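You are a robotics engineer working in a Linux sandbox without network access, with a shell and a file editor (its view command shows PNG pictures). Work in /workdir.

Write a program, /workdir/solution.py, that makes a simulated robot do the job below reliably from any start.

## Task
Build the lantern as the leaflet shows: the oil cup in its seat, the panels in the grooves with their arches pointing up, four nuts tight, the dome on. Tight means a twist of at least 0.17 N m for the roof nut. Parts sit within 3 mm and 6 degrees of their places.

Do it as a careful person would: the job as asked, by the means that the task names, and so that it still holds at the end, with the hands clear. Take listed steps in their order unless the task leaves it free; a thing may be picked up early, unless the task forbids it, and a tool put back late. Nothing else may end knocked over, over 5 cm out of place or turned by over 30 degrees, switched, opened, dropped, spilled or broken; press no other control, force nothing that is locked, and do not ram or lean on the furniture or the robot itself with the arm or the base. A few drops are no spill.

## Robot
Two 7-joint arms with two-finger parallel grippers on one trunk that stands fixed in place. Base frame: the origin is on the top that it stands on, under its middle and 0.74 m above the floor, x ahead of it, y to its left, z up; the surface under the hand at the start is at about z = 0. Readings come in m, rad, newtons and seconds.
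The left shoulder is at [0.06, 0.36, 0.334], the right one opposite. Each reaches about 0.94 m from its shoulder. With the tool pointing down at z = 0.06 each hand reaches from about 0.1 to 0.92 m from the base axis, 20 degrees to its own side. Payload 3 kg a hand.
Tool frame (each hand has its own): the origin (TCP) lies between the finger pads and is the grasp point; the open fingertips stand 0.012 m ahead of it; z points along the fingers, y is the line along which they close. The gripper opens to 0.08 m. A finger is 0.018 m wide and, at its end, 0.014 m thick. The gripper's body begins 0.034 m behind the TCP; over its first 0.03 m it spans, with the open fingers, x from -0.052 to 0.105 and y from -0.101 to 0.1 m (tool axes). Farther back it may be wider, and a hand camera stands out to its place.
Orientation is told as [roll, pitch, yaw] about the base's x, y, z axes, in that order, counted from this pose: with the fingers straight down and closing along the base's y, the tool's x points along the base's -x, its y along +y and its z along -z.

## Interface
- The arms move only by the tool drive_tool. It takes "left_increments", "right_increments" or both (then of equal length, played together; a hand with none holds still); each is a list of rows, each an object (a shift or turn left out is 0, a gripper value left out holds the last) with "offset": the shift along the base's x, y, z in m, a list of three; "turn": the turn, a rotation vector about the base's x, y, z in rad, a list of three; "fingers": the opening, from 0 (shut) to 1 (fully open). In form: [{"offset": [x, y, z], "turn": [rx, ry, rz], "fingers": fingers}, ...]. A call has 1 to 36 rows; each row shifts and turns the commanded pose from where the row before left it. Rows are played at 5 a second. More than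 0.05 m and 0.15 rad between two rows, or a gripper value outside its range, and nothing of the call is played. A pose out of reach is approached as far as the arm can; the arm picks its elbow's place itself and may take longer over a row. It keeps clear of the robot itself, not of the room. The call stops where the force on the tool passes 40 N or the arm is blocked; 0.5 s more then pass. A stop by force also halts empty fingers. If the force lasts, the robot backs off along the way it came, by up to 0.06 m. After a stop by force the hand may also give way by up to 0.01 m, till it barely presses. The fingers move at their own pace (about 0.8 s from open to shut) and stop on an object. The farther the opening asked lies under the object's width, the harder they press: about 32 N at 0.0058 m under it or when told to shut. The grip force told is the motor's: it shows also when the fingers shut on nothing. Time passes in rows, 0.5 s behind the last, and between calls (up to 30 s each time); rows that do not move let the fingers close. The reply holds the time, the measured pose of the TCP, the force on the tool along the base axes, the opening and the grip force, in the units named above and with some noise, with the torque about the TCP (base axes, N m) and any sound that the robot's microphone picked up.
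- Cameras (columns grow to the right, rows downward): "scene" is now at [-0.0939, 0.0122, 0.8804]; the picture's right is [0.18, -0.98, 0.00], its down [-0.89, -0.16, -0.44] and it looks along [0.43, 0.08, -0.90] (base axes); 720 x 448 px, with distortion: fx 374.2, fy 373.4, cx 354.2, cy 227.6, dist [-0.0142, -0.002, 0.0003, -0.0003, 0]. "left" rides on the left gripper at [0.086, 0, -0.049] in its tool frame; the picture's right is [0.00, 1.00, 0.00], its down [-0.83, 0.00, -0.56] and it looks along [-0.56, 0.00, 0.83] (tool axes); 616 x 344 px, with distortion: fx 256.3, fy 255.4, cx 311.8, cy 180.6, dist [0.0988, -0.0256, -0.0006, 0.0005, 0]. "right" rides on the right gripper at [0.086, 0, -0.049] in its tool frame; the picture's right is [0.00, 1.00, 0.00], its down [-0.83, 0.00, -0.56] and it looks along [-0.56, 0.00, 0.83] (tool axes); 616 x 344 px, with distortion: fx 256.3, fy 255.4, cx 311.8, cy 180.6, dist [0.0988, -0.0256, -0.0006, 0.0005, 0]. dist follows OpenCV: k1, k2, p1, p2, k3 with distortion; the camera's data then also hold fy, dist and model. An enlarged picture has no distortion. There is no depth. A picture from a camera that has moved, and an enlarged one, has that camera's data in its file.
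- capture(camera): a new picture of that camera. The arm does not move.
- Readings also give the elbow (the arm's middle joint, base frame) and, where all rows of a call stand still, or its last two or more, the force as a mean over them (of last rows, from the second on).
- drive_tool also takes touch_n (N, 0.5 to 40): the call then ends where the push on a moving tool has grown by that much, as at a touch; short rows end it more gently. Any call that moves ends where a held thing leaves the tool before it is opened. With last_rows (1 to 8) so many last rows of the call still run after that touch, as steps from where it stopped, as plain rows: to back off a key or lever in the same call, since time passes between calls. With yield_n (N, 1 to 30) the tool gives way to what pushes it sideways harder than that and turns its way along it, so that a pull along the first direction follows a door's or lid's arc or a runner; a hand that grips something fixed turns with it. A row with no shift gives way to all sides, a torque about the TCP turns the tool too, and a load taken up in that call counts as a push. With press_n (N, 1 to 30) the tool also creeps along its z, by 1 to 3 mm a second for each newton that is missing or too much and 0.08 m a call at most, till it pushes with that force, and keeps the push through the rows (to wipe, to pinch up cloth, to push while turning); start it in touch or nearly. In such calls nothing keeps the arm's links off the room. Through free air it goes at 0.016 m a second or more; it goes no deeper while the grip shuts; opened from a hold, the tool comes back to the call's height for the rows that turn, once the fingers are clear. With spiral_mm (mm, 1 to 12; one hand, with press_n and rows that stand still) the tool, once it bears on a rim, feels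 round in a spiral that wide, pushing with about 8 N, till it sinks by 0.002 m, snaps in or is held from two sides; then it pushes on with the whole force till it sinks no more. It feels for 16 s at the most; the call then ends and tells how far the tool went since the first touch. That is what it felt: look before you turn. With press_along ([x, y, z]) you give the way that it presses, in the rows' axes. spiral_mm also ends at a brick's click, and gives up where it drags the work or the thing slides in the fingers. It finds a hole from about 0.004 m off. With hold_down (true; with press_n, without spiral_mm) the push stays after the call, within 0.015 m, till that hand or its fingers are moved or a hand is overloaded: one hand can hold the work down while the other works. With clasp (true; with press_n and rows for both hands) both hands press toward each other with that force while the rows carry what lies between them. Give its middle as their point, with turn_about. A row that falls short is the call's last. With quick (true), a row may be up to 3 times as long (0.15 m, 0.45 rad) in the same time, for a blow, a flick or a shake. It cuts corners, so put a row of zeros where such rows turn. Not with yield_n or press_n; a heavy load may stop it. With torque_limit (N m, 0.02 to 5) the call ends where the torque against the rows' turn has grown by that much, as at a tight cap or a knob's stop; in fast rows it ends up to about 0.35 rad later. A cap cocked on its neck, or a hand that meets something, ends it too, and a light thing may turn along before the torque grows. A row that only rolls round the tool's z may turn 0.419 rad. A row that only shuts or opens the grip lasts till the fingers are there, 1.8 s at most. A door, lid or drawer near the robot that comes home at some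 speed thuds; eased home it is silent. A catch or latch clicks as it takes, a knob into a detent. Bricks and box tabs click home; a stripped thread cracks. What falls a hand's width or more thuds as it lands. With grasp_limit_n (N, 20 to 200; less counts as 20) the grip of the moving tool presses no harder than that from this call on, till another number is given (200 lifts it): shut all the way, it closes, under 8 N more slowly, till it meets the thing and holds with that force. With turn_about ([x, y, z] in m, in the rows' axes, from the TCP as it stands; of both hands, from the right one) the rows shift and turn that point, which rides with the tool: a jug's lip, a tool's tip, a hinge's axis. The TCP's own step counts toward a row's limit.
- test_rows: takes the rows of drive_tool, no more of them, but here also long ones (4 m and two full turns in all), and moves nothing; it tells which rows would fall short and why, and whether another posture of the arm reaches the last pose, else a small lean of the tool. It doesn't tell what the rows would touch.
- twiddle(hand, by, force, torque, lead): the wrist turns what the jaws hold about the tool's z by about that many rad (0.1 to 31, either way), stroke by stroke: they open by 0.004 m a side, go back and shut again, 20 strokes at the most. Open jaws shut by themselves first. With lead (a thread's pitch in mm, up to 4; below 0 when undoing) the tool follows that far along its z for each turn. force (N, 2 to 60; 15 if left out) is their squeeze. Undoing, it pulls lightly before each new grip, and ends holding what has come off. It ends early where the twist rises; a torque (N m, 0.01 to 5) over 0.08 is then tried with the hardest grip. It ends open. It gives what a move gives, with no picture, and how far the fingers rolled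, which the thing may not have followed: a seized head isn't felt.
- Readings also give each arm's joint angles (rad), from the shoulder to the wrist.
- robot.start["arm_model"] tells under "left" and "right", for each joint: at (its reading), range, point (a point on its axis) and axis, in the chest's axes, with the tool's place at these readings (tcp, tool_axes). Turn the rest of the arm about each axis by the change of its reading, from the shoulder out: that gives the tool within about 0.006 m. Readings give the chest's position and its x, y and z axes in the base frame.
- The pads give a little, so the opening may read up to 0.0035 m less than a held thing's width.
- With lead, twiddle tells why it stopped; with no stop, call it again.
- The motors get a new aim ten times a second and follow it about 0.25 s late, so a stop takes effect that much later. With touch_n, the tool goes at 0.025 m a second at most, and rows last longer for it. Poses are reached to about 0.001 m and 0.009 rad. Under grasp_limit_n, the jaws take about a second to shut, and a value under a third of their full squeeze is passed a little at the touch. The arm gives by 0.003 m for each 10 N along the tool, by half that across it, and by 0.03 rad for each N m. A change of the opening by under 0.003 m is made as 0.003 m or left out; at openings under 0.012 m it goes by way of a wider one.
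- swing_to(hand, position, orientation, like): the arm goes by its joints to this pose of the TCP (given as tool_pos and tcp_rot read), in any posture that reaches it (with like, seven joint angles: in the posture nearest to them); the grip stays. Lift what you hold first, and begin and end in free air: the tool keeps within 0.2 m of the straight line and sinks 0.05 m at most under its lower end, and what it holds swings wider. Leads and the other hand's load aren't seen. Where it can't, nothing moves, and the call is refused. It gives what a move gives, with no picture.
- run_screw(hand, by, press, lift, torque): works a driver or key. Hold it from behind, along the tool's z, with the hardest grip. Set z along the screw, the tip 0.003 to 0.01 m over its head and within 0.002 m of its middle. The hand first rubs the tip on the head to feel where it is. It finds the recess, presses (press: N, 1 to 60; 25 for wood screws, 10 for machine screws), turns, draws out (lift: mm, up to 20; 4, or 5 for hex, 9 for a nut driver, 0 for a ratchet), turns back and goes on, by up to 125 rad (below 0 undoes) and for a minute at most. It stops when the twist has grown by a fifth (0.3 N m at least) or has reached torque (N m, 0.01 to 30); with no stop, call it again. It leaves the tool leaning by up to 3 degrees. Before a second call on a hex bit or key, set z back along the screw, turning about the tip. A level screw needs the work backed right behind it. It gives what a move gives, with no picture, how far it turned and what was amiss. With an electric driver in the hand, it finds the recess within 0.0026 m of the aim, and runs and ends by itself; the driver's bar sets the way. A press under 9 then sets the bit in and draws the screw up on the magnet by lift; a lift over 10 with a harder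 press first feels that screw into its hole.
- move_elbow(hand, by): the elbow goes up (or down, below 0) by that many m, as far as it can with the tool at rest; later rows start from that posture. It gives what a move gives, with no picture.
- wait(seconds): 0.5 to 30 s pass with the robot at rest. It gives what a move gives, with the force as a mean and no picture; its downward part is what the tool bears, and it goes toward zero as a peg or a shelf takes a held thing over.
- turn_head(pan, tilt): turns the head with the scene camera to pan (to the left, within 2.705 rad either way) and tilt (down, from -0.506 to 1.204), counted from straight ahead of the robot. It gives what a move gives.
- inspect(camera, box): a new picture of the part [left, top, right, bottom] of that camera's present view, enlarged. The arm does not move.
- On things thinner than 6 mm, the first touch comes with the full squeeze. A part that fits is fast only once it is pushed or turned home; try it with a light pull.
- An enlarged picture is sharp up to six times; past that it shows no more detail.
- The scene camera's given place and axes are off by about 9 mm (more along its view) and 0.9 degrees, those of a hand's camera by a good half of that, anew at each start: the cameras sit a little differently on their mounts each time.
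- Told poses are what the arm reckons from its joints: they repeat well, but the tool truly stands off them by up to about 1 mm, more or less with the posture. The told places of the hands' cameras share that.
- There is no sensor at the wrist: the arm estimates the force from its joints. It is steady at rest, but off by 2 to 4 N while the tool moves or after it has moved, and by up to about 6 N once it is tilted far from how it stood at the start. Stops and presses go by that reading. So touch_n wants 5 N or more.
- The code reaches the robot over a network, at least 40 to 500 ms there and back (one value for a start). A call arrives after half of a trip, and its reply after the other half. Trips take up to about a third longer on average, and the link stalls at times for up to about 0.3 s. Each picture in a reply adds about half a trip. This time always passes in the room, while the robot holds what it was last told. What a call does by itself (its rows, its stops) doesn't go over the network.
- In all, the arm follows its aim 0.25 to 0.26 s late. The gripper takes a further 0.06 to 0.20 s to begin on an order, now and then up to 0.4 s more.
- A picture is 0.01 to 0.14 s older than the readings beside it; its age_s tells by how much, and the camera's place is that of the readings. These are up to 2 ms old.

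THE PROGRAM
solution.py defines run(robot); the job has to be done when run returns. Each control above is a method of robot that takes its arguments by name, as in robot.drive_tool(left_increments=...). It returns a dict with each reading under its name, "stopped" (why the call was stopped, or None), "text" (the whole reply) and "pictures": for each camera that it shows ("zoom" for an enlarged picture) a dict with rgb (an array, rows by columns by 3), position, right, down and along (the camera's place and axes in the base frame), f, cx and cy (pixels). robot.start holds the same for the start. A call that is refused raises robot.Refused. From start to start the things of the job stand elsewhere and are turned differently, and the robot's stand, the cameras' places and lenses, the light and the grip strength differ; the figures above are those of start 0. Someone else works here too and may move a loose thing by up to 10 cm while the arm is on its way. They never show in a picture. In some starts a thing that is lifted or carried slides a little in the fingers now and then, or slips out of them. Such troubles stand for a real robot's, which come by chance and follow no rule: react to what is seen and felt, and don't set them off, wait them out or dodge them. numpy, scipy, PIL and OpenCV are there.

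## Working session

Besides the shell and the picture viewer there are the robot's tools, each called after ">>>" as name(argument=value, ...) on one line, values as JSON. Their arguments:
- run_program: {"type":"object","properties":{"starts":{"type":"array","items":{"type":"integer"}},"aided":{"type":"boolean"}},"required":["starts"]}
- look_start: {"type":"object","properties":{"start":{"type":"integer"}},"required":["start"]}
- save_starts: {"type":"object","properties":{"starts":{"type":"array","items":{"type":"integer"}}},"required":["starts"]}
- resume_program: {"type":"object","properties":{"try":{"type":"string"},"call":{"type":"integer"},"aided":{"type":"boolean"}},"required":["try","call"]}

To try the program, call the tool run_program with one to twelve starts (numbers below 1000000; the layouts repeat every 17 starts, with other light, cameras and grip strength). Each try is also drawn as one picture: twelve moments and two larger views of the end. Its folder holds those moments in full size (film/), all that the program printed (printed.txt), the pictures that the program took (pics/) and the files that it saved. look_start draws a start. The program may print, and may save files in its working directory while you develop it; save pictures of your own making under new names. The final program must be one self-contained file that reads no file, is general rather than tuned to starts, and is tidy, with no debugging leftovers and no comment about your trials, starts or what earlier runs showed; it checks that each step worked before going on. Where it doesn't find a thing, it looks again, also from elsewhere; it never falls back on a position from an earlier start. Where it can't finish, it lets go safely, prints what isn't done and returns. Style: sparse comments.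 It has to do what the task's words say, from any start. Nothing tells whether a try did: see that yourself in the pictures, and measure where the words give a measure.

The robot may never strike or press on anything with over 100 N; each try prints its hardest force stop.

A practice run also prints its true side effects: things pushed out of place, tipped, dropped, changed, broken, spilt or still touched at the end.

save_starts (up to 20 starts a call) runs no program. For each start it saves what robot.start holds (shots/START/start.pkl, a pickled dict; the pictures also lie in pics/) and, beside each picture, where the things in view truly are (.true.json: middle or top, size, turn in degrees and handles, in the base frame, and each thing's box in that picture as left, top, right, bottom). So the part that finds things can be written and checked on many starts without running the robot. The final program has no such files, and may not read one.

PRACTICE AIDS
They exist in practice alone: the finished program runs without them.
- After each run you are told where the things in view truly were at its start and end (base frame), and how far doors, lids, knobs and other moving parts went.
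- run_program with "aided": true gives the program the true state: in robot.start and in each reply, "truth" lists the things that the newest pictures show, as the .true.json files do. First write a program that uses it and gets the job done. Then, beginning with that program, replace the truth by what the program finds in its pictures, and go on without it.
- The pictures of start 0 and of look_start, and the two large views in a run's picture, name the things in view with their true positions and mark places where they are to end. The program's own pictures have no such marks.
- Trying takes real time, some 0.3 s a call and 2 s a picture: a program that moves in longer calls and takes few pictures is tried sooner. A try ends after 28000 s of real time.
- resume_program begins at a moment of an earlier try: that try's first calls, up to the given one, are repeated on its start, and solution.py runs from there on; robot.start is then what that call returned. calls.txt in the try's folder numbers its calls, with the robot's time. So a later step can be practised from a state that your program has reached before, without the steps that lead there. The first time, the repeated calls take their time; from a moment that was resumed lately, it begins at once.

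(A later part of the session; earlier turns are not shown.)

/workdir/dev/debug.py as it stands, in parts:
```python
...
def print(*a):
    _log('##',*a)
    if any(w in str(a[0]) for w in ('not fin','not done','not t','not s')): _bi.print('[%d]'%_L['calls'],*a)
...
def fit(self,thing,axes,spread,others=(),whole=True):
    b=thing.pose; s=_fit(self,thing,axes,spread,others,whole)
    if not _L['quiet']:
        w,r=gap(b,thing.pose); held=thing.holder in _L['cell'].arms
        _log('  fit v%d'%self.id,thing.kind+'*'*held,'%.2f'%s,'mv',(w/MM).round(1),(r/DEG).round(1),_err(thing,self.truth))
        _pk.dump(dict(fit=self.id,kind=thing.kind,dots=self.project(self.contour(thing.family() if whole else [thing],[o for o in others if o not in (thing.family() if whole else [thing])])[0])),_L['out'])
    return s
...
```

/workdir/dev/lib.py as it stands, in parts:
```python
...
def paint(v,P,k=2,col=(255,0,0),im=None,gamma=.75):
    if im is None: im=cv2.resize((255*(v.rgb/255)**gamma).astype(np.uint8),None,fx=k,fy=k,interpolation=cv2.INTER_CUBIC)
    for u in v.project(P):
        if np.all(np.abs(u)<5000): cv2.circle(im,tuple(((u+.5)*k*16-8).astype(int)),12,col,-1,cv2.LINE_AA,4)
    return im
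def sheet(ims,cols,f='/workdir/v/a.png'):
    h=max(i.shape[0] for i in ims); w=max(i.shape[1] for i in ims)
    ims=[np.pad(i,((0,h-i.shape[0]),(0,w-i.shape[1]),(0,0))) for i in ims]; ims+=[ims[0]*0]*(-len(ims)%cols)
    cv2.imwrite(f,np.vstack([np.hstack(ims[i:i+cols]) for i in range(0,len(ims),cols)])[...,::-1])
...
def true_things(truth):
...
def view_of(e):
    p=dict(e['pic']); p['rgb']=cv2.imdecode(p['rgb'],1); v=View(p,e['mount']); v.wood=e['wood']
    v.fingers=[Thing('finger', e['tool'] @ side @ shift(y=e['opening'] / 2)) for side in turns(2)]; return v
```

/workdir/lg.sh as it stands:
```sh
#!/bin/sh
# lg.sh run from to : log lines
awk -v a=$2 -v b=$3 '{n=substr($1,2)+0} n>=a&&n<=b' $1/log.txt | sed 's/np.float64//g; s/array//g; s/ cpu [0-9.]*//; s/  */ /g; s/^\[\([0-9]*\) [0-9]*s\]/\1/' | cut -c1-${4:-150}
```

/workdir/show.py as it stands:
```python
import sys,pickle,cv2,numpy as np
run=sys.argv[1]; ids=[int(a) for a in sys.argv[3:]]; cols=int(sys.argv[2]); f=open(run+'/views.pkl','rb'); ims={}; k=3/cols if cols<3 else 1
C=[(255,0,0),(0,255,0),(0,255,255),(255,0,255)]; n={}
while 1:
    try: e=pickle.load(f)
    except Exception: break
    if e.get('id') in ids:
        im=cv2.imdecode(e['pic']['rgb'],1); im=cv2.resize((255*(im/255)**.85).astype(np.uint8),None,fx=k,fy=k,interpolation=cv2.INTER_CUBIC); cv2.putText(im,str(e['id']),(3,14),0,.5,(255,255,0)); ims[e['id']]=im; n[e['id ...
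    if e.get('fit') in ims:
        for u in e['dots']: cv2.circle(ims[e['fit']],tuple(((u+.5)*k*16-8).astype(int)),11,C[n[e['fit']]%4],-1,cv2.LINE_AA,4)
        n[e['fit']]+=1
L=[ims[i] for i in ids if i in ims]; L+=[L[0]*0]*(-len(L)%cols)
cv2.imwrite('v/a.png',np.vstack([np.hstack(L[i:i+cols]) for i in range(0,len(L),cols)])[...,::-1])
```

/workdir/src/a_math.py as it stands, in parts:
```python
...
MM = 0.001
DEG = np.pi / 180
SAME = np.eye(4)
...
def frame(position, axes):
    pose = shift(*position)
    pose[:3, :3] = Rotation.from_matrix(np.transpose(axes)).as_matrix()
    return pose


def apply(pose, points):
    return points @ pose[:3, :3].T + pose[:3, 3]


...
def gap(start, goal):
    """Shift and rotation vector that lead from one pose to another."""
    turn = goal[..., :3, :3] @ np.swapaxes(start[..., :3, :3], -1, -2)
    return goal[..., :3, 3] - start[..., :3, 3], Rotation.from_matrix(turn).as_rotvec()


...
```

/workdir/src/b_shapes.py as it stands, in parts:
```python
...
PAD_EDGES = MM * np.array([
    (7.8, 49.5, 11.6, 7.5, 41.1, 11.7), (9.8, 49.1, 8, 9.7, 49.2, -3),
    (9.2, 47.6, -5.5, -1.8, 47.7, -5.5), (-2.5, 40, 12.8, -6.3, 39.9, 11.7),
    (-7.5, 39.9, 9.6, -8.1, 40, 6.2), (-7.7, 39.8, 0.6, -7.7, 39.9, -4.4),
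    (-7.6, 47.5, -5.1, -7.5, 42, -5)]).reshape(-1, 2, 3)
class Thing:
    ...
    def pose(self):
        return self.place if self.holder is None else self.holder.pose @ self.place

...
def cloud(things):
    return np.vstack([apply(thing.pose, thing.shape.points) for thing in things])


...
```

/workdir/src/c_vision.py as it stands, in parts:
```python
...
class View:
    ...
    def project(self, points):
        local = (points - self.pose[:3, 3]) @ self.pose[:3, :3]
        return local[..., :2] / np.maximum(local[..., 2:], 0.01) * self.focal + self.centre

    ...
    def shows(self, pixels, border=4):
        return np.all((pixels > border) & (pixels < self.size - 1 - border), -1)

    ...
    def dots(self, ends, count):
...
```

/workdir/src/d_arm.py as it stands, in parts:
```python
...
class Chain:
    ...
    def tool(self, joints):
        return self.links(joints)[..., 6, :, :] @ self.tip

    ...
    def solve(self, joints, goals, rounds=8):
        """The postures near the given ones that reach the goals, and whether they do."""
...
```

```bash
cd /workdir && ./lg.sh runs/034_start8 440 552 | grep -v choose | cut -c1-135 | grep -v "\* 0.[0-9]* mv \[ *-\?0. *-\?0. *-\?[0-9.]*\] \[-\?0. -\?0. -\?0.\]" | head -100
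```

```text
441 insert left post 
442 fit v442 post* 0.68 mv [-0.7 1.8 0. ] [ 0.8 -0.1 0. ] err [-0.4 1.2 0. ] 0.3 tilt 0.7/0
442 fit v442 post* 0.90 mv [-0.9 1.4 0.1] [ 0.5 0.1 -0. ] err [-0.4 1.2 -1.5] 0.2 tilt 0.4/0
442 fit v442 post* 0.65 mv [-1.8 0.3 0. ] [-0.1 0.6 -0.1] err [-0.8 0.7 -6.9] 0.1 tilt 0.4/0
442 fit v442 base 0.64 mv [0. 2.2 0. ] [0. 0. 0.5] err [-0.8 2.1 0. ] -0.2 tilt 0.0/0
444 fit v444 post* 0.78 mv [-0.1 0.2 -0.2] [ 0.2 -0.1 0.1] err [ 0.1 1.6 -2.5] 0.0 tilt 0.3/0
444 fit v444 post* 0.88 mv [-0.1 0.2 0. ] [ 0. -0. 0.1] err [ 0.2 1.7 -1.6] 0.0 tilt 0.1/0
444 fit v444 post* 0.61 mv [-0.3 0.2 0. ] [0.1 0.1 0. ] err [ 0.2 1.7 -12. ] -0.0 tilt 0.2/0
444 fit v444 base 0.75 mv [ 0.5 0. -0. ] [0. 0. 0.] err [-0.3 2.1 0. ] -0.2 tilt 0.0/0
445 fit v445 post* 0.91 mv [ 0.2 0.4 -0. ] [ 0.2 -0.2 0.1] err [-0.8 1.9 -0.6] 0.1 tilt 0.4/0
445 fit v445 base 0.83 mv [ 0. -0.1 -0. ] [0. 0. 0.2] err [-0.3 2. 0. ] -0.0 tilt 0.0/0
449 ## post left [ 0.3 0.3 -0.8] [ 1.4 -0.2 1.4]
449 release left post base 
453 fit v453 base 0.64 mv [-0.1 0. 0. ] [ 0. 0. -0.2] err [-0.4 2. 0. ] -0.2 tilt 0.0/0
453 fit v453 post 0.68 mv [ 0.5 -0.4 -1.4] [ 0. 0. -0.] err [-0.4 1.4 -1.9] -0.2 tilt 0.0/0
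453 fit v453 post 0.74 mv [ 0. -0.1 0. ] [-0. 0.4 -0.1] err [-0.5 1.7 -0.5] -0.3 tilt 0.4/0
453 approach post 
458 fit v458 post rack 0.78 mv [-0.5 -0.3 0. ] [0. 0. 0.3] 
460 fit v460 post 0.75 mv [ 0.3 -0.2 0. ] [ 0.3 0.7 -0.3] err [ 1. -1.1 -0.5] -0.4 tilt 0.7/0
460 take post 
468 insert right post 
469 fit v469 post* 0.77 mv [0.1 0.2 0. ] [-0.1 0. 0. ] err [0.8 0.2 0.3] -0.5 tilt 0.3/1
469 fit v469 post* 0.63 mv [0. 0. 1.8] [ 0. 0. -0.] err [ 0.7 -0.2 -0.9] -0.6 tilt 0.2/1
469 fit v469 post* 0.86 mv [-0.5 0.6 0. ] [0.1 0.4 0. ] err [ 0.6 0.3 -0.9] -0.5 tilt 0.4/1
469 fit v469 post* 0.48 mv [0. 0. 1.7] [ 0. 0. -0.] err [ 0.7 -0.2 -9. ] -0.6 tilt 0.2/1
469 fit v469 post* 0.65 mv [-0. 0.3 0. ] [-0. 0.1 0. ] err [ 0.7 0.1 -9. ] -0.5 tilt 0.2/1
469 fit v469 base 0.81 mv [ 0.2 -1.9 0. ] [ 0. 0. -0.4] err [-0.2 0.1 0. ] -0.6 tilt 0.0/0
471 fit v471 post* 0.77 mv [-0.6 -0.4 0. ] [ 0.1 0.1 -0. ] err [-0.1 0. -0.2] -0.2 tilt 0.3/1
471 fit v471 post* 0.79 mv [-0.5 -0.5 0. ] [ 0.1 0.1 -0. ] err [-0.1 0. -0.4] -0.2 tilt 0.3/1
471 fit v471 post* 0.66 mv [-0.5 -0.5 0. ] [ 0.1 0.1 -0. ] err [-0.1 0. -6.5] -0.2 tilt 0.3/1
471 fit v471 base 0.76 mv [ 0.1 -0.5 0. ] [0. 0. 0.] err [-0.1 -0.4 0. ] -0.5 tilt 0.0/0
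472 fit v472 post* 0.79 mv [ 0.3 -0.4 -0. ] [-0.1 -0.2 -0. ] err [-0. -0.2 -0.3] -0.2 tilt 0.1/1
472 fit v472 base 0.63 mv [0.4 0.5 0. ] [0. 0. 0.2] err [0.3 0. 0. ] -0.3 tilt 0.0/0
476 ## post left [ 0.5 0.4 10.4] [ 4.2 -0.3 -0.9]
480 fit v480 post* 0.81 mv [-0.4 0.6 0. ] [0.2 0.3 0. ] err [ 0.4 0.1 -0.7] -0.3 tilt 0.4/1
480 fit v480 post* 0.80 mv [-0.4 0.6 0. ] [0.2 0.3 0.1] err [ 0.4 0.1 -0.7] -0.3 tilt 0.4/1
480 fit v480 post* 0.61 mv [0. 0.4 0. ] [0. 0.1 0.1] err [ 0.6 -0. -9.9] -0.3 tilt 0.1/1
480 fit v480 base 0.78 mv [-0.4 -0.3 0. ] [ 0. 0. -0.2] err [-0.1 -0.3 0. ] -0.5 tilt 0.0/0
481 fit v481 post* 0.78 mv [-0.6 0.5 0. ] [0.3 0.4 0.1] err [ 0.2 0.3 -0.7] -0.3 tilt 0.9/1
481 fit v481 base 0.63 mv [0.1 0.2 0. ] [0. 0. 0.2] err [ 0.1 -0.1 0. ] -0.3 tilt 0.0/0
485 ## post left [-0.1 0.7 -0.5] [ 3.3 -0.6 1.5]
485 release right post base 
489 fit v489 base 0.74 mv [-0.1 0.4 0. ] [ 0. 0. -0.] err [0. 0.3 0. ] -0.3 tilt 0.0/0
489 fit v489 post 0.81 mv [-0. 0.2 -0.7] [0. 0. 0.] err [-0.3 0.9 -1.2] -0.3 tilt 0.0/0
489 fit v489 post 0.82 mv [-0.3 0.3 0. ] [0.3 0.6 0.2] err [-0. 0.7 -0.5] -0.1 tilt 0.7/0
489 approach panel 
491 fit v491 panel rack 0.74 mv [0.9 2.9 0. ] [0. 0. 0.] 
493 fit v493 panel 0.65 mv [ 0.2 -0.9 -0. ] [ 0.1 -0.1 -0.1] err [ 1.7 -0.3 -0.5] 0.1 tilt 0.1/2
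493 take panel 
500 insert right panel 
501 fit v501 panel* 0.80 mv [0.3 0.1 0. ] [-0.1 -0.1 -0.1] err [-0.3 0.4 -0.8] 0.3 tilt 0.4/0
501 fit v501 panel* 0.78 mv [0. 0. 3.5] [ 0. -0. -0.] err [-0.4 0.3 -0.3] 0.4 tilt 0.2/0
501 fit v501 panel* 0.81 mv [-0.3 0.4 -0. ] [ 0.2 0.3 -0.1] err [-0.6 0.5 -0.3] 0.3 tilt 0.1/0
501 fit v501 panel* 0.60 mv [-0. 0. 2.6] [ 0. -0. -0.] err [-0.4 0.3 -9.2] 0.4 tilt 0.2/0
501 fit v501 panel* 0.68 mv [-0.1 0.3 -0. ] [ 0.1 0.1 -0.1] err [-0.4 0.5 -9.2] 0.3 tilt 0.1/0
501 fit v501 base 0.77 mv [-0.7 0.6 -0. ] [0. 0. 0.1] err [-0.7 0.9 0. ] -0.2 tilt 0.0/0
503 fit v503 panel* 0.80 mv [-0.8 0.4 0. ] [0.3 0.5 0. ] err [-0.3 0.2 0.4] 0.2 tilt 0.7/0
503 fit v503 panel* 0.78 mv [ 0. -0. 2.3] [ 0. 0. -0.] err [-0. 0. -0.2] 0.2 tilt 0.1/0
503 fit v503 panel* 0.79 mv [-0.2 0.1 0. ] [0. 0.1 0. ] err [-0.1 0.1 -0.2] 0.2 tilt 0.3/0
503 fit v503 panel* 0.68 mv [ 0. -0. 1.1] [ 0. 0. -0.] err [-0. 0. -9.5] 0.2 tilt 0.1/0
503 fit v503 panel* 0.67 mv [-0.1 0. 0. ] [-0. 0.1 -0. ] err [-0. 0.1 -9.5] 0.1 tilt 0.2/0
503 fit v503 base 0.74 mv [ 0.1 -0.2 -0. ] [ 0. 0. -0.1] err [-0.6 0.7 0. ] -0.3 tilt 0.0/0
504 fit v504 panel* 0.78 mv [-0.2 0.1 0. ] [-0. 0.1 -0.1] err [-0.4 0.3 0.4] 0.1 tilt 0.9/0
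504 fit v504 base 0.67 mv [0. 0. 0.] [0. 0. 0.] err [-0.5 0.7 0. ] -0.3 tilt 0.0/0
504 fit v504 post 0.73 mv [-0. -0.1 0. ] [ 0.2 -0.1 0.5] err [-0.8 0.1 -0.5] 0.2 tilt 0.3/0
504 fit v504 post 0.83 mv [ 0.1 -0. -0. ] [0.2 0.2 0.4] err [-1. 1. -0.5] -0.1 tilt 0.6/0
510 ## panel left [0.2 0.5 0.4] [1.7 0.2 1. ]
510 release right panel base 
514 fit v514 base 0.72 mv [ 0.2 -0.2 0. ] [0. 0. 0.] err [-0.3 0.6 0. ] -0.2 tilt 0.0/0
514 fit v514 panel 0.86 mv [0.1 0.2 5.2] [0. 0. 0.] err [-0.4 0.3 4.7] -0.2 tilt 0.0/0
514 fit v514 panel 0.88 mv [ 0.3 0.5 -0. ] [ 0.1 -0.1 -0.1] err [-0.2 0.6 -0.5] -0.3 tilt 0.1/0
514 approach panel 
516 fit v516 panel rack 0.73 mv [ 4. -0.2 0. ] [ 0. 0. -0.3] 
518 fit v518 panel 0.66 mv [-0.2 -1. 0. ] [ 0.1 0.1 -0.1] err [ 2.4 -0.1 0.5] -0.2 tilt 0.2/4
518 take panel 
525 insert right panel 
526 fit v526 panel* 0.80 mv [-0.4 0.4 -0. ] [ 0.1 0. -0.2] err [-0.5 -0.1 -0.5] -0.3 tilt 0.1/0
526 fit v526 panel* 0.69 mv [-0.5 0.3 -0. ] [ 0.2 0.2 -0.3] err [-0.4 -0.2 -6.4] -0.4 tilt 0.2/0
526 fit v526 panel* 0.65 mv [-0.5 0.4 -0. ] [ 0.2 0.2 -0.3] err [-0.4 -0.2 -8.6] -0.4 tilt 0.2/0
526 fit v526 base 0.71 mv [ 0.6 -0.3 0. ] [ 0. 0. -0.] err [0.3 0.3 0. ] -0.2 tilt 0.0/0
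528 fit v528 panel* 0.82 mv [ 0.3 -0.3 -0. ] [-0.1 0. -0.1] err [-0.1 -0.6 -0.7] -0.7 tilt 0.3/0
528 fit v528 panel* 0.81 mv [ 0.5 -0. 0. ] [ 0.1 -0.1 -0.1] err [-0. -0.4 -0.4] -0.7 tilt 0.5/0
528 fit v528 panel* 0.63 mv [ 0.5 -0.2 -0. ] [-0. -0.1 -0.3] err [ 0. -0.5 -10.4] -0.9 tilt 0.4/0
528 fit v528 base 0.70 mv [ 0.2 -0. 0. ] [ 0. 0. -0.] err [0.4 0.2 0. ] -0.3 tilt 0.0/0
529 fit v529 panel* 0.72 mv [-0.2 -0.3 -0. ] [-0.2 0.1 -0.2] err [-0.2 -0.7 -0.7] -0.9 tilt 0.2/0
529 fit v529 base 0.65 mv [-0. -0.2 -0. ] [ 0. 0. -0.] err [0.4 0.1 0. ] -0.3 tilt 0.0/0
529 fit v529 post 0.72 mv [ 0.1 0. -0. ] [-0.1 -0.2 -0.6] err [ 0. 0.4 -0.5] -0.5 tilt 0.1/0
529 fit v529 post 0.67 mv [ 0.1 -0. -0. ] [-0.2 -0.5 0.3] err [-0.1 0.7 -0.5] 0.2 tilt 0.2/0
533 ## panel left [ 0.3 0.4 92.2] [1.4 1.4 0.2]
537 fit v537 panel* 0.83 mv [0.5 0.3 0. ] [ 0.3 -0.2 0.1] err [-0.4 0.1 0. ] 0.1 tilt 0.5/0
537 fit v537 panel* 0.66 mv [0. 0. 2.4] [ 0. -0. 0.] err [-0.7 0. -0.6] -0.1 tilt 0.1/0
537 fit v537 panel* 0.80 mv [ 0.3 -0.1 0. ] [ 0. -0.1 0.1] err [-0.5 -0.1 -0.6] 0.0 tilt 0.2/0
537 fit v537 panel* 0.53 mv [ 0. -0. 1.5] [ 0. -0. 0.] err [-0.7 0. -9.5] -0.1 tilt 0.1/0
537 fit v537 panel* 0.66 mv [ 0.4 -0.2 0. ] [-0.1 -0.1 -0. ] err [-0.4 -0.2 -9.5] -0.1 tilt 0.2/0
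537 fit v537 base 0.74 mv [-0.1 -0.3 0. ] [0. 0. 0.1] err [ 0.3 -0.2 0. ] -0.2 tilt 0.0/0
538 fit v538 panel* 0.77 mv [0.2 0.2 0. ] [ 0.3 -0.1 -0.1] err [-0.3 0.1 0. ] -0.0 tilt 0.7/0
538 fit v538 base 0.68 mv [-0. -0.1 -0. ] [ 0. 0. -0.1] err [ 0.3 -0.3 0. ] -0.3 tilt 0.0/0
538 fit v538 post 0.70 mv [ 0.1 -0.1 -0. ] [-0.1 -0.1 -0.6] err [-0.1 0.3 -0.5] -0.4 tilt 0.1/0
538 fit v538 post 0.68 mv [ 0.1 -0. 0. ] [ 0. -0.2 1. ] err [-0.1 0.1 -0.5] 0.5 tilt 0.2/0
542 ## panel left [ 0.7 0.3 91.6] [2.4 1.6 1.5]
```

```bash
cd /workdir && ./lg.sh runs/034_start8 375 441 | grep -v "\*" | cut -c1-135; python3 show.py runs/034_start8 2 528 529
```

```text
375 fit v375 base 0.84 mv [ 0. -0. -0.] [ 0. 0. -0.] err [-0.3 -0.7 0. ] -0.0 tilt 0.0/0
379 ## cup left [-0. -0.2 0.1] [ 1.4 -0.9 1.5]
379 release right cup base 
383 fit v383 base 0.64 mv [ 0.1 -0.3 0. ] [ 0. 0. -0.1] err [-0.2 -1. 0. ] -0.2 tilt 0.0/0
383 fit v383 cup 0.62 mv [ 0.3 -0.1 -0.2] [ 0. 0. -0.] err [-0.9 -0.1 -0.2] 0.0 tilt 0.0/0
383 fit v383 cup 0.62 mv [ 0.3 -0.1 0. ] [ 0. 0. -0.] err [-0.9 -0.1 0. ] 0.0 tilt 0.0/0
383 choose ('post', 1.38, 'right', ([ 0.5 , 0.63, 0.99, 1.77, -0.6 , 1.07, -0.9 ]), 'pinch 0 tilt 0')
383 approach post 
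385 fit v385 post rack 0.73 mv [ 2.6 -1. 0. ] [0. 0. 0.1] 
387 fit v387 post 0.71 mv [-0.2 -0.4 0. ] [ 0.3 0.5 -0.5] err [ 0.1 0.5 -0.5] -1.0 tilt 0.6/0
387 take post 
394 insert right post 
395 fit v395 base 0.91 mv [ 0. 1.3 -0. ] [ 0. 0. -0.] err [-0.1 0.3 0. ] -0.2 tilt 0.0/0
397 fit v397 base 0.85 mv [ 0.5 -0.5 0. ] [ 0. 0. -0.] err [ 0.4 -0.2 0. ] -0.2 tilt 0.0/0
398 fit v398 base 0.62 mv [-0.4 -0. 0. ] [ 0. 0. -0.] err [-0. -0.3 0. ] -0.3 tilt 0.0/0
402 ## post left [0.6 0.1 0.5] [ 1.6 -0.7 -1. ]
402 release right post base 
406 fit v406 base 0.81 mv [ 0.5 0.4 -0. ] [0. 0. 0.1] err [0.5 0.2 0. ] -0.2 tilt 0.0/0
406 fit v406 post 0.79 mv [-0. -0.1 -0.2] [0. 0. 0.] err [-0.3 0.6 -0.7] -0.2 tilt 0.0/0
406 fit v406 post 0.81 mv [-0.2 0.2 0. ] [ 0.2 0.2 -0.2] err [-0.3 0.7 -0.5] -0.4 tilt 0.3/0
406 choose ('post', 1.79, 'right', ([ 0.92, 0.25, 0.41, 2.06, 0.14, 0.8 , -1.39]), 'pinch 0 tilt 12')
406 approach post 
408 fit v408 post rack 0.76 mv [ 0. -0. 0.] [0. 0. 0.] 
410 fit v410 post 0.74 mv [ 0.5 -0.1 0. ] [ 0.4 0.6 -1.2] err [ 0.4 -0.1 -0.5] -1.8 tilt 0.7/0
410 take post 
417 insert right post 
418 fit v418 base 0.91 mv [-1.6 -0.7 -0. ] [ 0. 0. -0.4] err [-1.1 -0.6 0. ] -0.6 tilt 0.0/0
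420 fit v420 base 0.68 mv [0.4 0.6 0. ] [0. 0. 0.1] err [-0.6 0. 0. ] -0.5 tilt 0.0/0
421 fit v421 base 0.72 mv [ 0.3 -0.3 0. ] [0. 0. 0.1] err [-0.3 -0.3 0. ] -0.4 tilt 0.0/0
425 ## post left [ 0.5 0.8 -0.1] [ 2.8 2. -0.1]
425 release right post base 
429 fit v429 base 0.77 mv [-0.5 0.2 0. ] [ 0. 0. -0.3] err [-0.8 -0.1 0. ] -0.7 tilt 0.0/0
429 fit v429 post 0.85 mv [-0. -0. -0.4] [0. 0. 0.] err [-1.5 0.7 -0.9] -0.7 tilt 0.0/0
429 fit v429 post 0.85 mv [-0.2 -0.2 0. ] [-0.3 0.2 0.3] err [-1.4 0.7 -0.5] -0.5 tilt 0.4/0
429 choose ('post', 2.89, 'left', ([ 0.61, -0.56, 0.29, 2.85, 0.31, 1.47, 0.14]), 'pinch 0 tilt 36')
429 approach post 
432 fit v432 post rack 0.77 mv [-0.6 -0.9 0. ] [0. 0. 0.1] 
434 fit v434 post 0.70 mv [0.1 0. 0. ] [-0.3 -0. -0.3] err [-1.5 0. -0.5] -0.7 tilt 0.3/0
434 take post 
441 insert left post 
```

View /workdir/v/a.png

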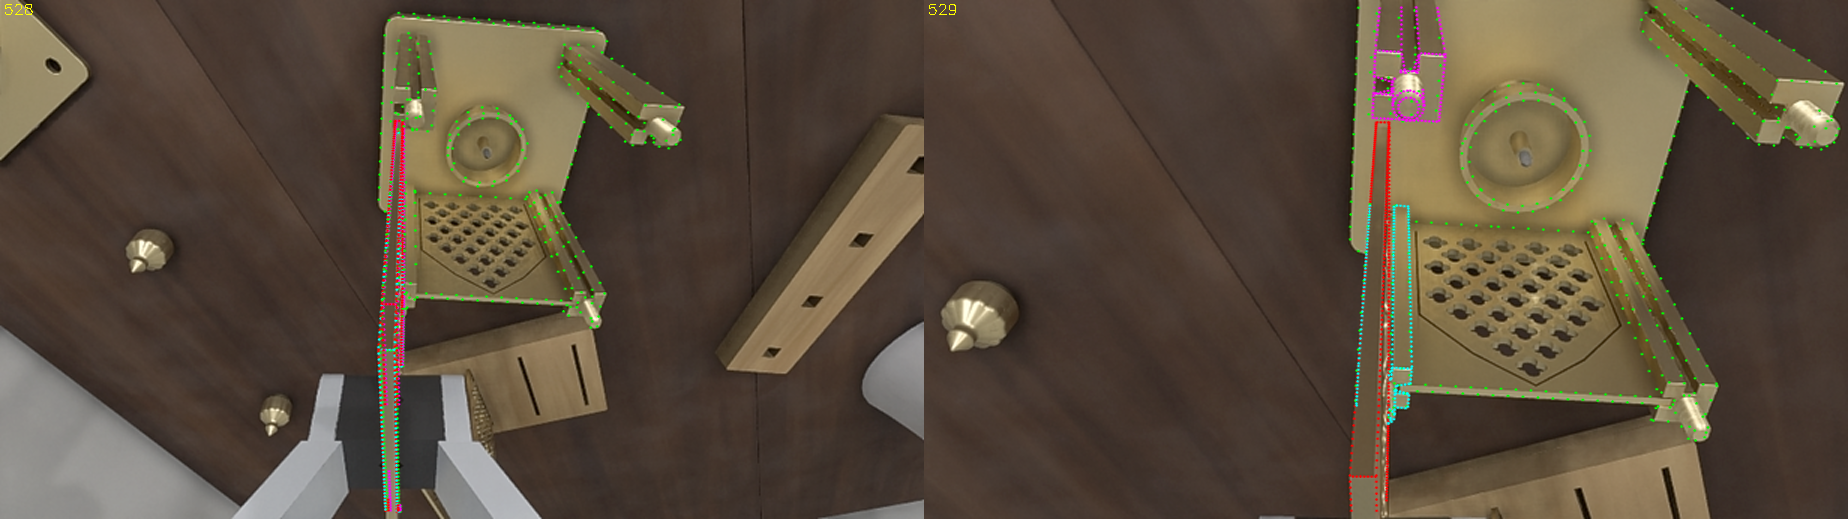

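```bash
cd /workdir && ./lg.sh runs/034_start6 312 382 | cut -c1-135 | grep -v "\] \[ *-\?0. *-\?0. *-\?0.\] err .*\(cup\|post\)" | awk '!/\* /||/v(32[45]|35[89]|36[78])/' | head -70; python3 show.py runs/034_start6 3 324 325 358 359 367 368
```

```text
312 fit v312 cup 0.42 mv [-1.2 0.2 0. ] [0. 0. 0.] err [-3.2 0.5 -0. ] 0.0 tilt 0.0/0
312 take cup 
321 insert left cup 
322 fit v322 base 0.74 mv [ 3.9 -0.1 0. ] [ 0. 0. -0.] err [ 2.5 -0.2 0. ] -0.1 tilt 0.0/0
324 fit v324 cup* 0.69 mv [ 0.7 0.1 -0.1] [ 0. -0. -0.] err [ 3.6 -0.4 -1.7] 0.0 tilt 0.2/0
324 fit v324 cup* 0.74 mv [0. 0. 2.5] [-0. -0. -0.] err [ 2.9 -0.5 -2. ] 0.0 tilt 0.2/0
324 fit v324 cup* 0.75 mv [0. 0.1 0. ] [ 0. -0.1 -0. ] err [ 2.9 -0.4 -2. ] 0.0 tilt 0.2/0
324 fit v324 cup* 0.33 mv [-0. 0. -1.7] [-0. -0. -0.] err [ 2.9 -0.5 -14.3] 0.0 tilt 0.2/0
324 fit v324 cup* 0.34 mv [-0. 0.1 0. ] [ 0. 0. -0.] err [ 2.9 -0.4 -14.3] 0.0 tilt 0.2/0
324 fit v324 base 0.62 mv [ 0.1 -0.5 -0. ] [0. 0. 0.] err [ 2.5 -0.7 0. ] -0.0 tilt 0.0/0
325 fit v325 cup* 0.74 mv [-0.4 0.1 0.1] [ 0. -0.1 -0. ] err [ 2.5 -0.3 -1.9] 0.0 tilt 0.3/0
325 fit v325 base 0.44 mv [ 3.2 0.8 -0. ] [ 0. 0. -0.1] err [5.7 0.1 0. ] -0.1 tilt 0.0/0
329 ## cup left [ 0.5 -0.4 3.8] [1.5 1. 1.6]
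333 fit v333 base 0.68 mv [-3.1 -0.7 0. ] [0. 0. 0.1] err [ 2.6 -0.6 0. ] -0.0 tilt 0.0/0
334 fit v334 base 0.48 mv [ 1.5 -1.1 0. ] [ 0. 0. -0.] err [ 4.1 -1.8 0. ] -0.0 tilt 0.0/0
338 ## cup left [0.1 0.8 2.6] [-0.5 1.7 1. ]
338 release left cup base 
342 fit v342 base 0.52 mv [-1. 2.3 0. ] [0. 0. 0.1] err [3.1 0.6 0. ] 0.0 tilt 0.0/0
342 fit v342 cup 0.65 mv [-0.4 -0.5 -1. ] [0. 0. 0.] err [ 2.8 -0.9 -1. ] 0.0 tilt 0.0/0
342 fit v342 cup 0.55 mv [ 0.2 -0.7 0. ] [0. 0. 0.] err [ 3.4 -1.1 0. ] 0.0 tilt 0.0/0
342 choose ('post', 0.8, 'left', ([-0.92, -0.35, -0.29, 2.68, 0.02, 0.97, -2.56]), 'pinch 0 tilt 12')
342 approach post 
346 fit v346 post rack 0.80 mv [-4. 2.1 0. ] [ 0. 0. -0.] 
348 fit v348 post 0.74 mv [ 0.1 -0.6 0. ] [-1. -0.3 0.7] err [-0.1 2.1 -0.5] 0.5 tilt 1.0/0
348 take post 
355 insert left post 
356 fit v356 base 0.78 mv [-1. 1.5 0. ] [ 0. 0. -0.1] err [2.2 2.1 0. ] -0.0 tilt 0.0/0
358 fit v358 post* 0.67 mv [-0.5 -0.7 0. ] [-0.4 0.3 -0. ] err [ 1.8 1. -0.7] -0.2 tilt 0.4/1
358 fit v358 post* 0.68 mv [0. 0. 2.4] [-0. -0. -0.] err [ 1.9 1.3 -1.3] -0.1 tilt 0.2/1
358 fit v358 post* 0.76 mv [-0.8 -1.1 0. ] [-0.6 0.5 -0. ] err [ 1.6 0.8 -1.3] -0.2 tilt 0.6/1
358 fit v358 post* 0.47 mv [0. 0. 3.9] [-0. -0. -0.] err [ 1.9 1.3 -7.8] -0.1 tilt 0.2/1
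358 fit v358 post* 0.48 mv [-0.2 -0.2 0. ] [-0.1 0.1 -0. ] err [ 1.9 1.1 -7.8] -0.2 tilt 0.1/1
358 fit v358 base 0.60 mv [-0.6 0.2 0. ] [0. 0. 0.1] err [1.6 2.3 0. ] 0.0 tilt 0.0/0
359 fit v359 post* 0.72 mv [-0.3 -0.2 0. ] [-0.1 0.1 -0.1] err [ 1.5 0.7 -1.3] -0.2 tilt 0.8/1
359 fit v359 base 0.60 mv [ 1. -0.6 0. ] [0. 0. 0.] err [2.6 1.7 0. ] 0.0 tilt 0.0/0
363 ## post left [ 0.2 -0. 10.5] [0.5 0.5 1.3]
367 fit v367 post* 0.70 mv [ 0.1 -0.3 -0. ] [-0.2 0.1 -0.1] err [ 2.1 1.4 -0.5] -0.3 tilt 0.3/1
367 fit v367 post* 0.70 mv [ 0. -0. 2.7] [0. 0. 0.] err [ 2. 1.5 -0.8] -0.2 tilt 0.2/1
367 fit v367 post* 0.75 mv [ 0.2 -0. 0. ] [ 0.1 -0.1 -0. ] err [ 2.1 1.4 -0.8] -0.3 tilt 0.2/1
367 fit v367 post* 0.49 mv [ 0. -0. 3.6] [0. 0. 0.] err [ 2. 1.5 -7.9] -0.2 tilt 0.2/1
367 fit v367 post* 0.51 mv [-0.1 -0.4 0. ] [-0.1 0.1 -0.1] err [ 2. 1.3 -7.9] -0.3 tilt 0.3/1
367 fit v367 base 0.60 mv [-0.9 0.6 -0. ] [ 0. 0. -0.] err [1.7 2.2 0. ] 0.0 tilt 0.0/0
368 fit v368 post* 0.67 mv [0.3 0.4 0. ] [ 0.2 -0.2 -0.1] err [ 2.2 1.6 -0.5] -0.4 tilt 0.1/1
368 fit v368 base 0.60 mv [ 0.9 -0.5 0. ] [0. 0. 0.] err [2.5 1.7 0. ] 0.1 tilt 0.0/0
372 ## post left [ 0.3 0.9 10.3] [-0.4 -0.1 1.5]
376 fit v376 base 0.61 mv [-1. 0.7 -0. ] [ 0. 0. -0.] err [1.6 2.4 0. ] 0.0 tilt 0.0/0
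377 fit v377 base 0.59 mv [ 1. -0.6 0. ] [ 0. 0. -0.] err [2.5 1.8 0. ] 0.0 tilt 0.0/0
381 ## post left [0.2 0.1 9. ] [ 0.3 -0.5 -1.4]
```

View /workdir/v/a.png

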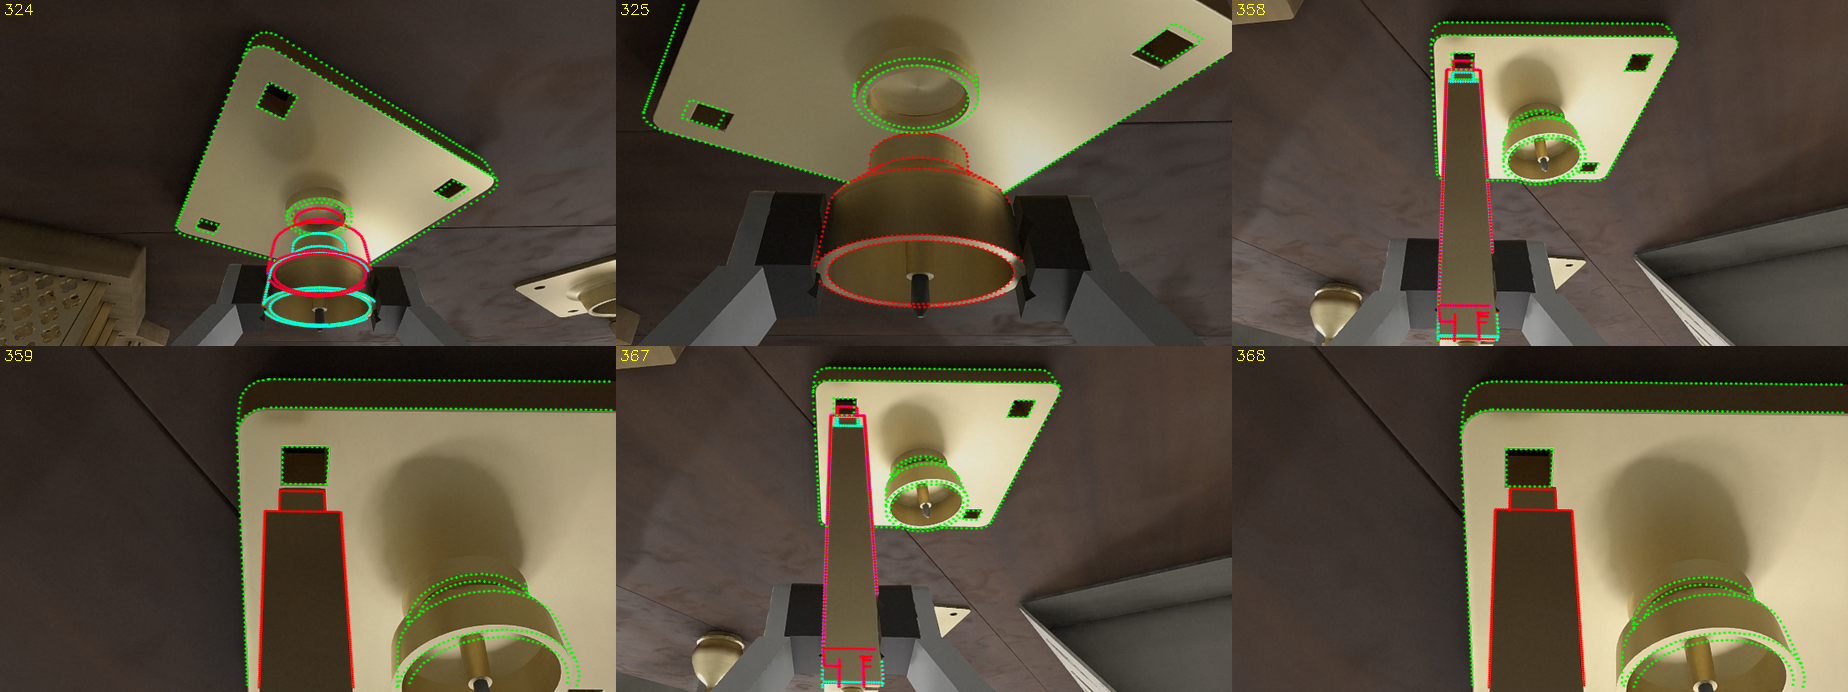

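```bash
cd /workdir && cat > dev/c1.py <<'EOF'
import os; os.environ['OMP_NUM_THREADS']=os.environ['OPENBLAS_NUM_THREADS']='1'
exec(open('/workdir/dev/lib.py').read())
def rows(v,tool,p):
    ray=p-v.pose[:3,3]; D=np.cross(tool[:3,:3].T,p-tool[:3,3]); return (D-np.outer(D[:,2]/ray[2],ray))[:,:2].T
for run in sys.argv[1:]:
    f=open(run+'/views.pkl','rb'); V=[]
    while len(V)<40:
        try: e=pickle.load(f)
        except Exception: break
        if 'id' in e: V.append(e)
    out=run[5:]
    for arm in('left','right'):
        A=[];b=[]
        for e in V:
            if e['arm']!=arm or e['tool'][2,3]<.5 or e['pic']['f']<500: continue
            v=view_of(e)
            for t in true_things(e['truth']):
                if t.kind in('base','roof','cup','dome') and v.shows(v.project(cloud([t]))).all():
                    p=t.pose[:3,3].copy(); s=v.fit(t,t.pose,[.015,.015,0,0,0,.03*(t.kind in('base','roof'))])
                    if s>.4: A.append(rows(v,e['tool'],p)); b.append((t.pose[:3,3]-p)[:2]); last=e
        if not A: out+=' | '+arm+' -'; continue
        A=np.vstack(A); b=np.hstack(b); d=np.linalg.solve(A.T@A+1e-3*np.eye(3),A.T@b)
        cam=frame(last['pic']['position'],[last['pic'][a] for a in('right','down','along')]); R=last['tool'][:3,:3].T@cam[:3,:3]
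        out+=' | %s n%d err %s res %.1f corr %s t %s'%(arm,len(b)//2,(d/DEG).round(2),np.abs(A@d-b).max()/MM,(R@gap(SAME,last['mount'])[1]/DEG).round(2),(last['mount'][:3,3]/MM).round(1))
    print(out)
EOF
python3 dev/c1.py runs/034_* runs/033_* runs/032_* runs/031_*
```

```text
034_start0 | left n4 err [ 0.03  0.04 -0.07] res 0.4 corr [ 0.17 -0.17  0.16] t [-2.4 -3.9  4.2] | right n1 err [ 0.01  0.04 -0.  ] res 0.0 corr [0.25 0.08 0.22] t [ 0.6  1.7 -2.6]
034_start1 | left n5 err [0.06 0.25 0.1 ] res 0.6 corr [-0.09 -0.21 -0.49] t [ 5.8 -2.1 -6.7] | right -
034_start14 | left n3 err [ 0.14 -0.15  0.01] res 1.1 corr [ 0.11  0.21 -0.1 ] t [-2.7  0.9  4.6] | right n2 err [ 0.18  0.25 -0.17] res 0.0 corr [ 0.03 -0.01 -0.11] t [ 0.2 -0.1 14.2]
034_start15 | left n4 err [ 0.07 -0.15  0.05] res 0.8 corr [ 0.31 -0.01  0.21] t [-0.5 -5.  -4.1] | right -
034_start6 | left n4 err [ 0.01  0.18 -0.04] res 0.9 corr [ 0.73 -0.28 -0.43] t [-3.3 -2.3 -6.4] | right -
034_start8 | left n4 err [0.21 0.06 0.23] res 0.7 corr [-0.29  0.01  0.25] t [ 5.  -5.7  6.1] | right n1 err [-0.05 -0.16  0.03] res 0.0 corr [ 0.18  0.22 -0.03] t [ 3.1  1.2 -6.2]
033_start14 | left n3 err [ 0.04 -0.15  0.11] res 0.9 corr [ 0.02  0.23 -0.03] t [-2.8  1.   4.5] | right n2 err [ 0.19  0.2  -0.15] res 0.0 corr [ 0.07 -0.08 -0.09] t [ 0.5 -0.  14.4]
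033_start2 | left n4 err [ 0.04 -0.16  0.04] res 1.0 corr [ 0.06 -0.03  0.04] t [ 0.  -4.1  8.3] | right n1 err [-0.03  0.11 -0.  ] res 0.0 corr [-0.13 -0.09 -0.49] t [0.6 1.9 6.6]
033_start9 | left n5 err [-0.01 -0.12  0.08] res 1.3 corr [ 0.54  0.03 -0.08] t [-3.4 -0.6  0.8] | right -
032_start1 | left n5 err [0.07 0.27 0.09] res 0.5 corr [-0.09 -0.2  -0.48] t [ 5.8 -2.1 -6.7] | right -
032_start3 | left n3 err [ 0.07 -0.23  0.18] res 1.4 corr [ 0.05 -0.11  0.12] t [ 2.1 -4.2  4.6] | right n2 err [0.03 0.24 0.06] res 0.0 corr [ 0.47 -0.26 -0.13] t [ 2.7  0.1 -0. ]
032_start4 | left n6 err [-0.11 -0.41 -0.04] res 1.4 corr [0.56 0.11 0.13] t [-3.9  0.1  2.2] | right n1 err [ 0.02  0.33 -0.08] res 0.0 corr [-0.45 -0.2  -0.09] t [ 1.1 -1.9  0. ]
032_start5 | left n5 err [ 0.12 -0.1   0.14] res 1.2 corr [-0.15 -0.06 -0.45] t [-2.4  5.2 -1.1] | right n1 err [ 0.01  0.05 -0.  ] res 0.0 corr [ 0.28  0.08 -0.02] t [ 1.4  5.  -1.6]
031_start10 | left n4 err [ 0.15 -0.13  0.22] res 1.2 corr [ 0.39  0.14 -0.27] t [ 2.7 -2.8  2.4] | right -
031_start11 | left n3 err [ 0.24 -0.24  0.04] res 0.4 corr [-0.26 -0.   -0.35] t [ 2.6 -2.9 -2.1] | right n2 err [-0.18  0.23 -0.16] res 0.1 corr [ 0.18  0.04 -0.07] t [-0.7  2.5 16.3]
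031_start12 | left n3 err [0.09 0.31 0.21] res 0.7 corr [ 0.2  -0.34 -0.54] t [-2.1  3.6 -8.8] | right n3 err [ 0.06 -0.31  0.11] res 0.8 corr [ 0.    0.26 -0.11] t [ -0.8  -0.4 -10.4]
031_start13 | left n4 err [0.07 0.   0.11] res 0.5 corr [-0.22 -0.01  0.08] t [-2.   3.5 12.8] | right -
031_start15 | left n4 err [ 0.02 -0.14  0.05] res 0.5 corr [ 0.31 -0.03  0.21] t [ 0.4 -5.4 -4. ] | right -
031_start16 | left n5 err [0.03 0.2  0.09] res 0.6 corr [-0.09 -0.16  0.18] t [ 4.7 -0.6  2. ] | right -
031_start2 | left n4 err [ 0.09 -0.17  0.17] res 1.1 corr [0.13 0.01 0.16] t [ 0.4 -3.7  8.5] | right n1 err [0.02 0.12 0.  ] res 0.0 corr [-0.07 -0.07 -0.48] t [0.7 2.1 6.8]
```

```bash
cd /workdir && ./lg.sh runs/034_start6 0 12 | head; cat > dev/c2.py <<'EOF'
exec(open('/workdir/dev/lib.py').read())
ims=[]
for a in sys.argv[1:]:
    run,arm=a.split(':'); f=open('runs/'+run+'/views.pkl','rb'); V=[]
    while len(V)<9:
        e=pickle.load(f)
        if 'id' in e: V.append(e)
    V=[e for e in V if e['arm']==arm]; m=V[-1]['mount']; e=[e for e in V if np.allclose(e['mount'],SAME)][0]; e['mount']=m
    v=view_of(e); P,W=v.dots(apply(e['tool'],np.vstack([PAD_EDGES,PAD_EDGES*[1,-1,1]])),200); print(a,e['opening'],e['pic']['f'])
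    ims.append(paint(v,P,k=3,gamma=.6)[250:800])
sheet(ims,1)
EOF
python3 dev/c2.py 034_start6:left 034_start0:left
```

```text
5 calibrate [ -3.34 -2.3 -6.41 -4.92 -6.28 -13.38]
7 calibrate [ 7.55 -4.86 0.95 0.49 1.69 8.73]
9 identify v9 panel rack 0.69 panel rack 0.69 base 0.37 base 0.34 at [ 0.37 0.51 -0. ] 
9 identify v9 
10 identify v10 roof 0.61 roof 0.61 base 0.33 base 0.33 at [0.35 0.09 0. ] err [-1.2 -0.5 0. ] -0.5 tilt 0.0/0
10 identify v10 nut 0.76 nut 0.75 nut 0.42 at [0.32 0.27 0.01] err [-1.3 0. 0.3] 0.0 tilt 93.0/93
11 identify v11 base 0.89 base 0.89 cup 0.09 nut 0.09 at [0.47 0.32 0. ] err [-1.4 -0.1 0. ] -0.0 tilt 0.0/0
12 identify v12 cup 0.81 nut 0.19 nut 0.16 nut 0.20 at [ 0.41 -0.13 -0. ] err [-1.9 -0.1 -0. ] 0.0 tilt 0.0/0
034_start6:left 0.0801 391.2
034_start0:left 0.0799 394.5
```

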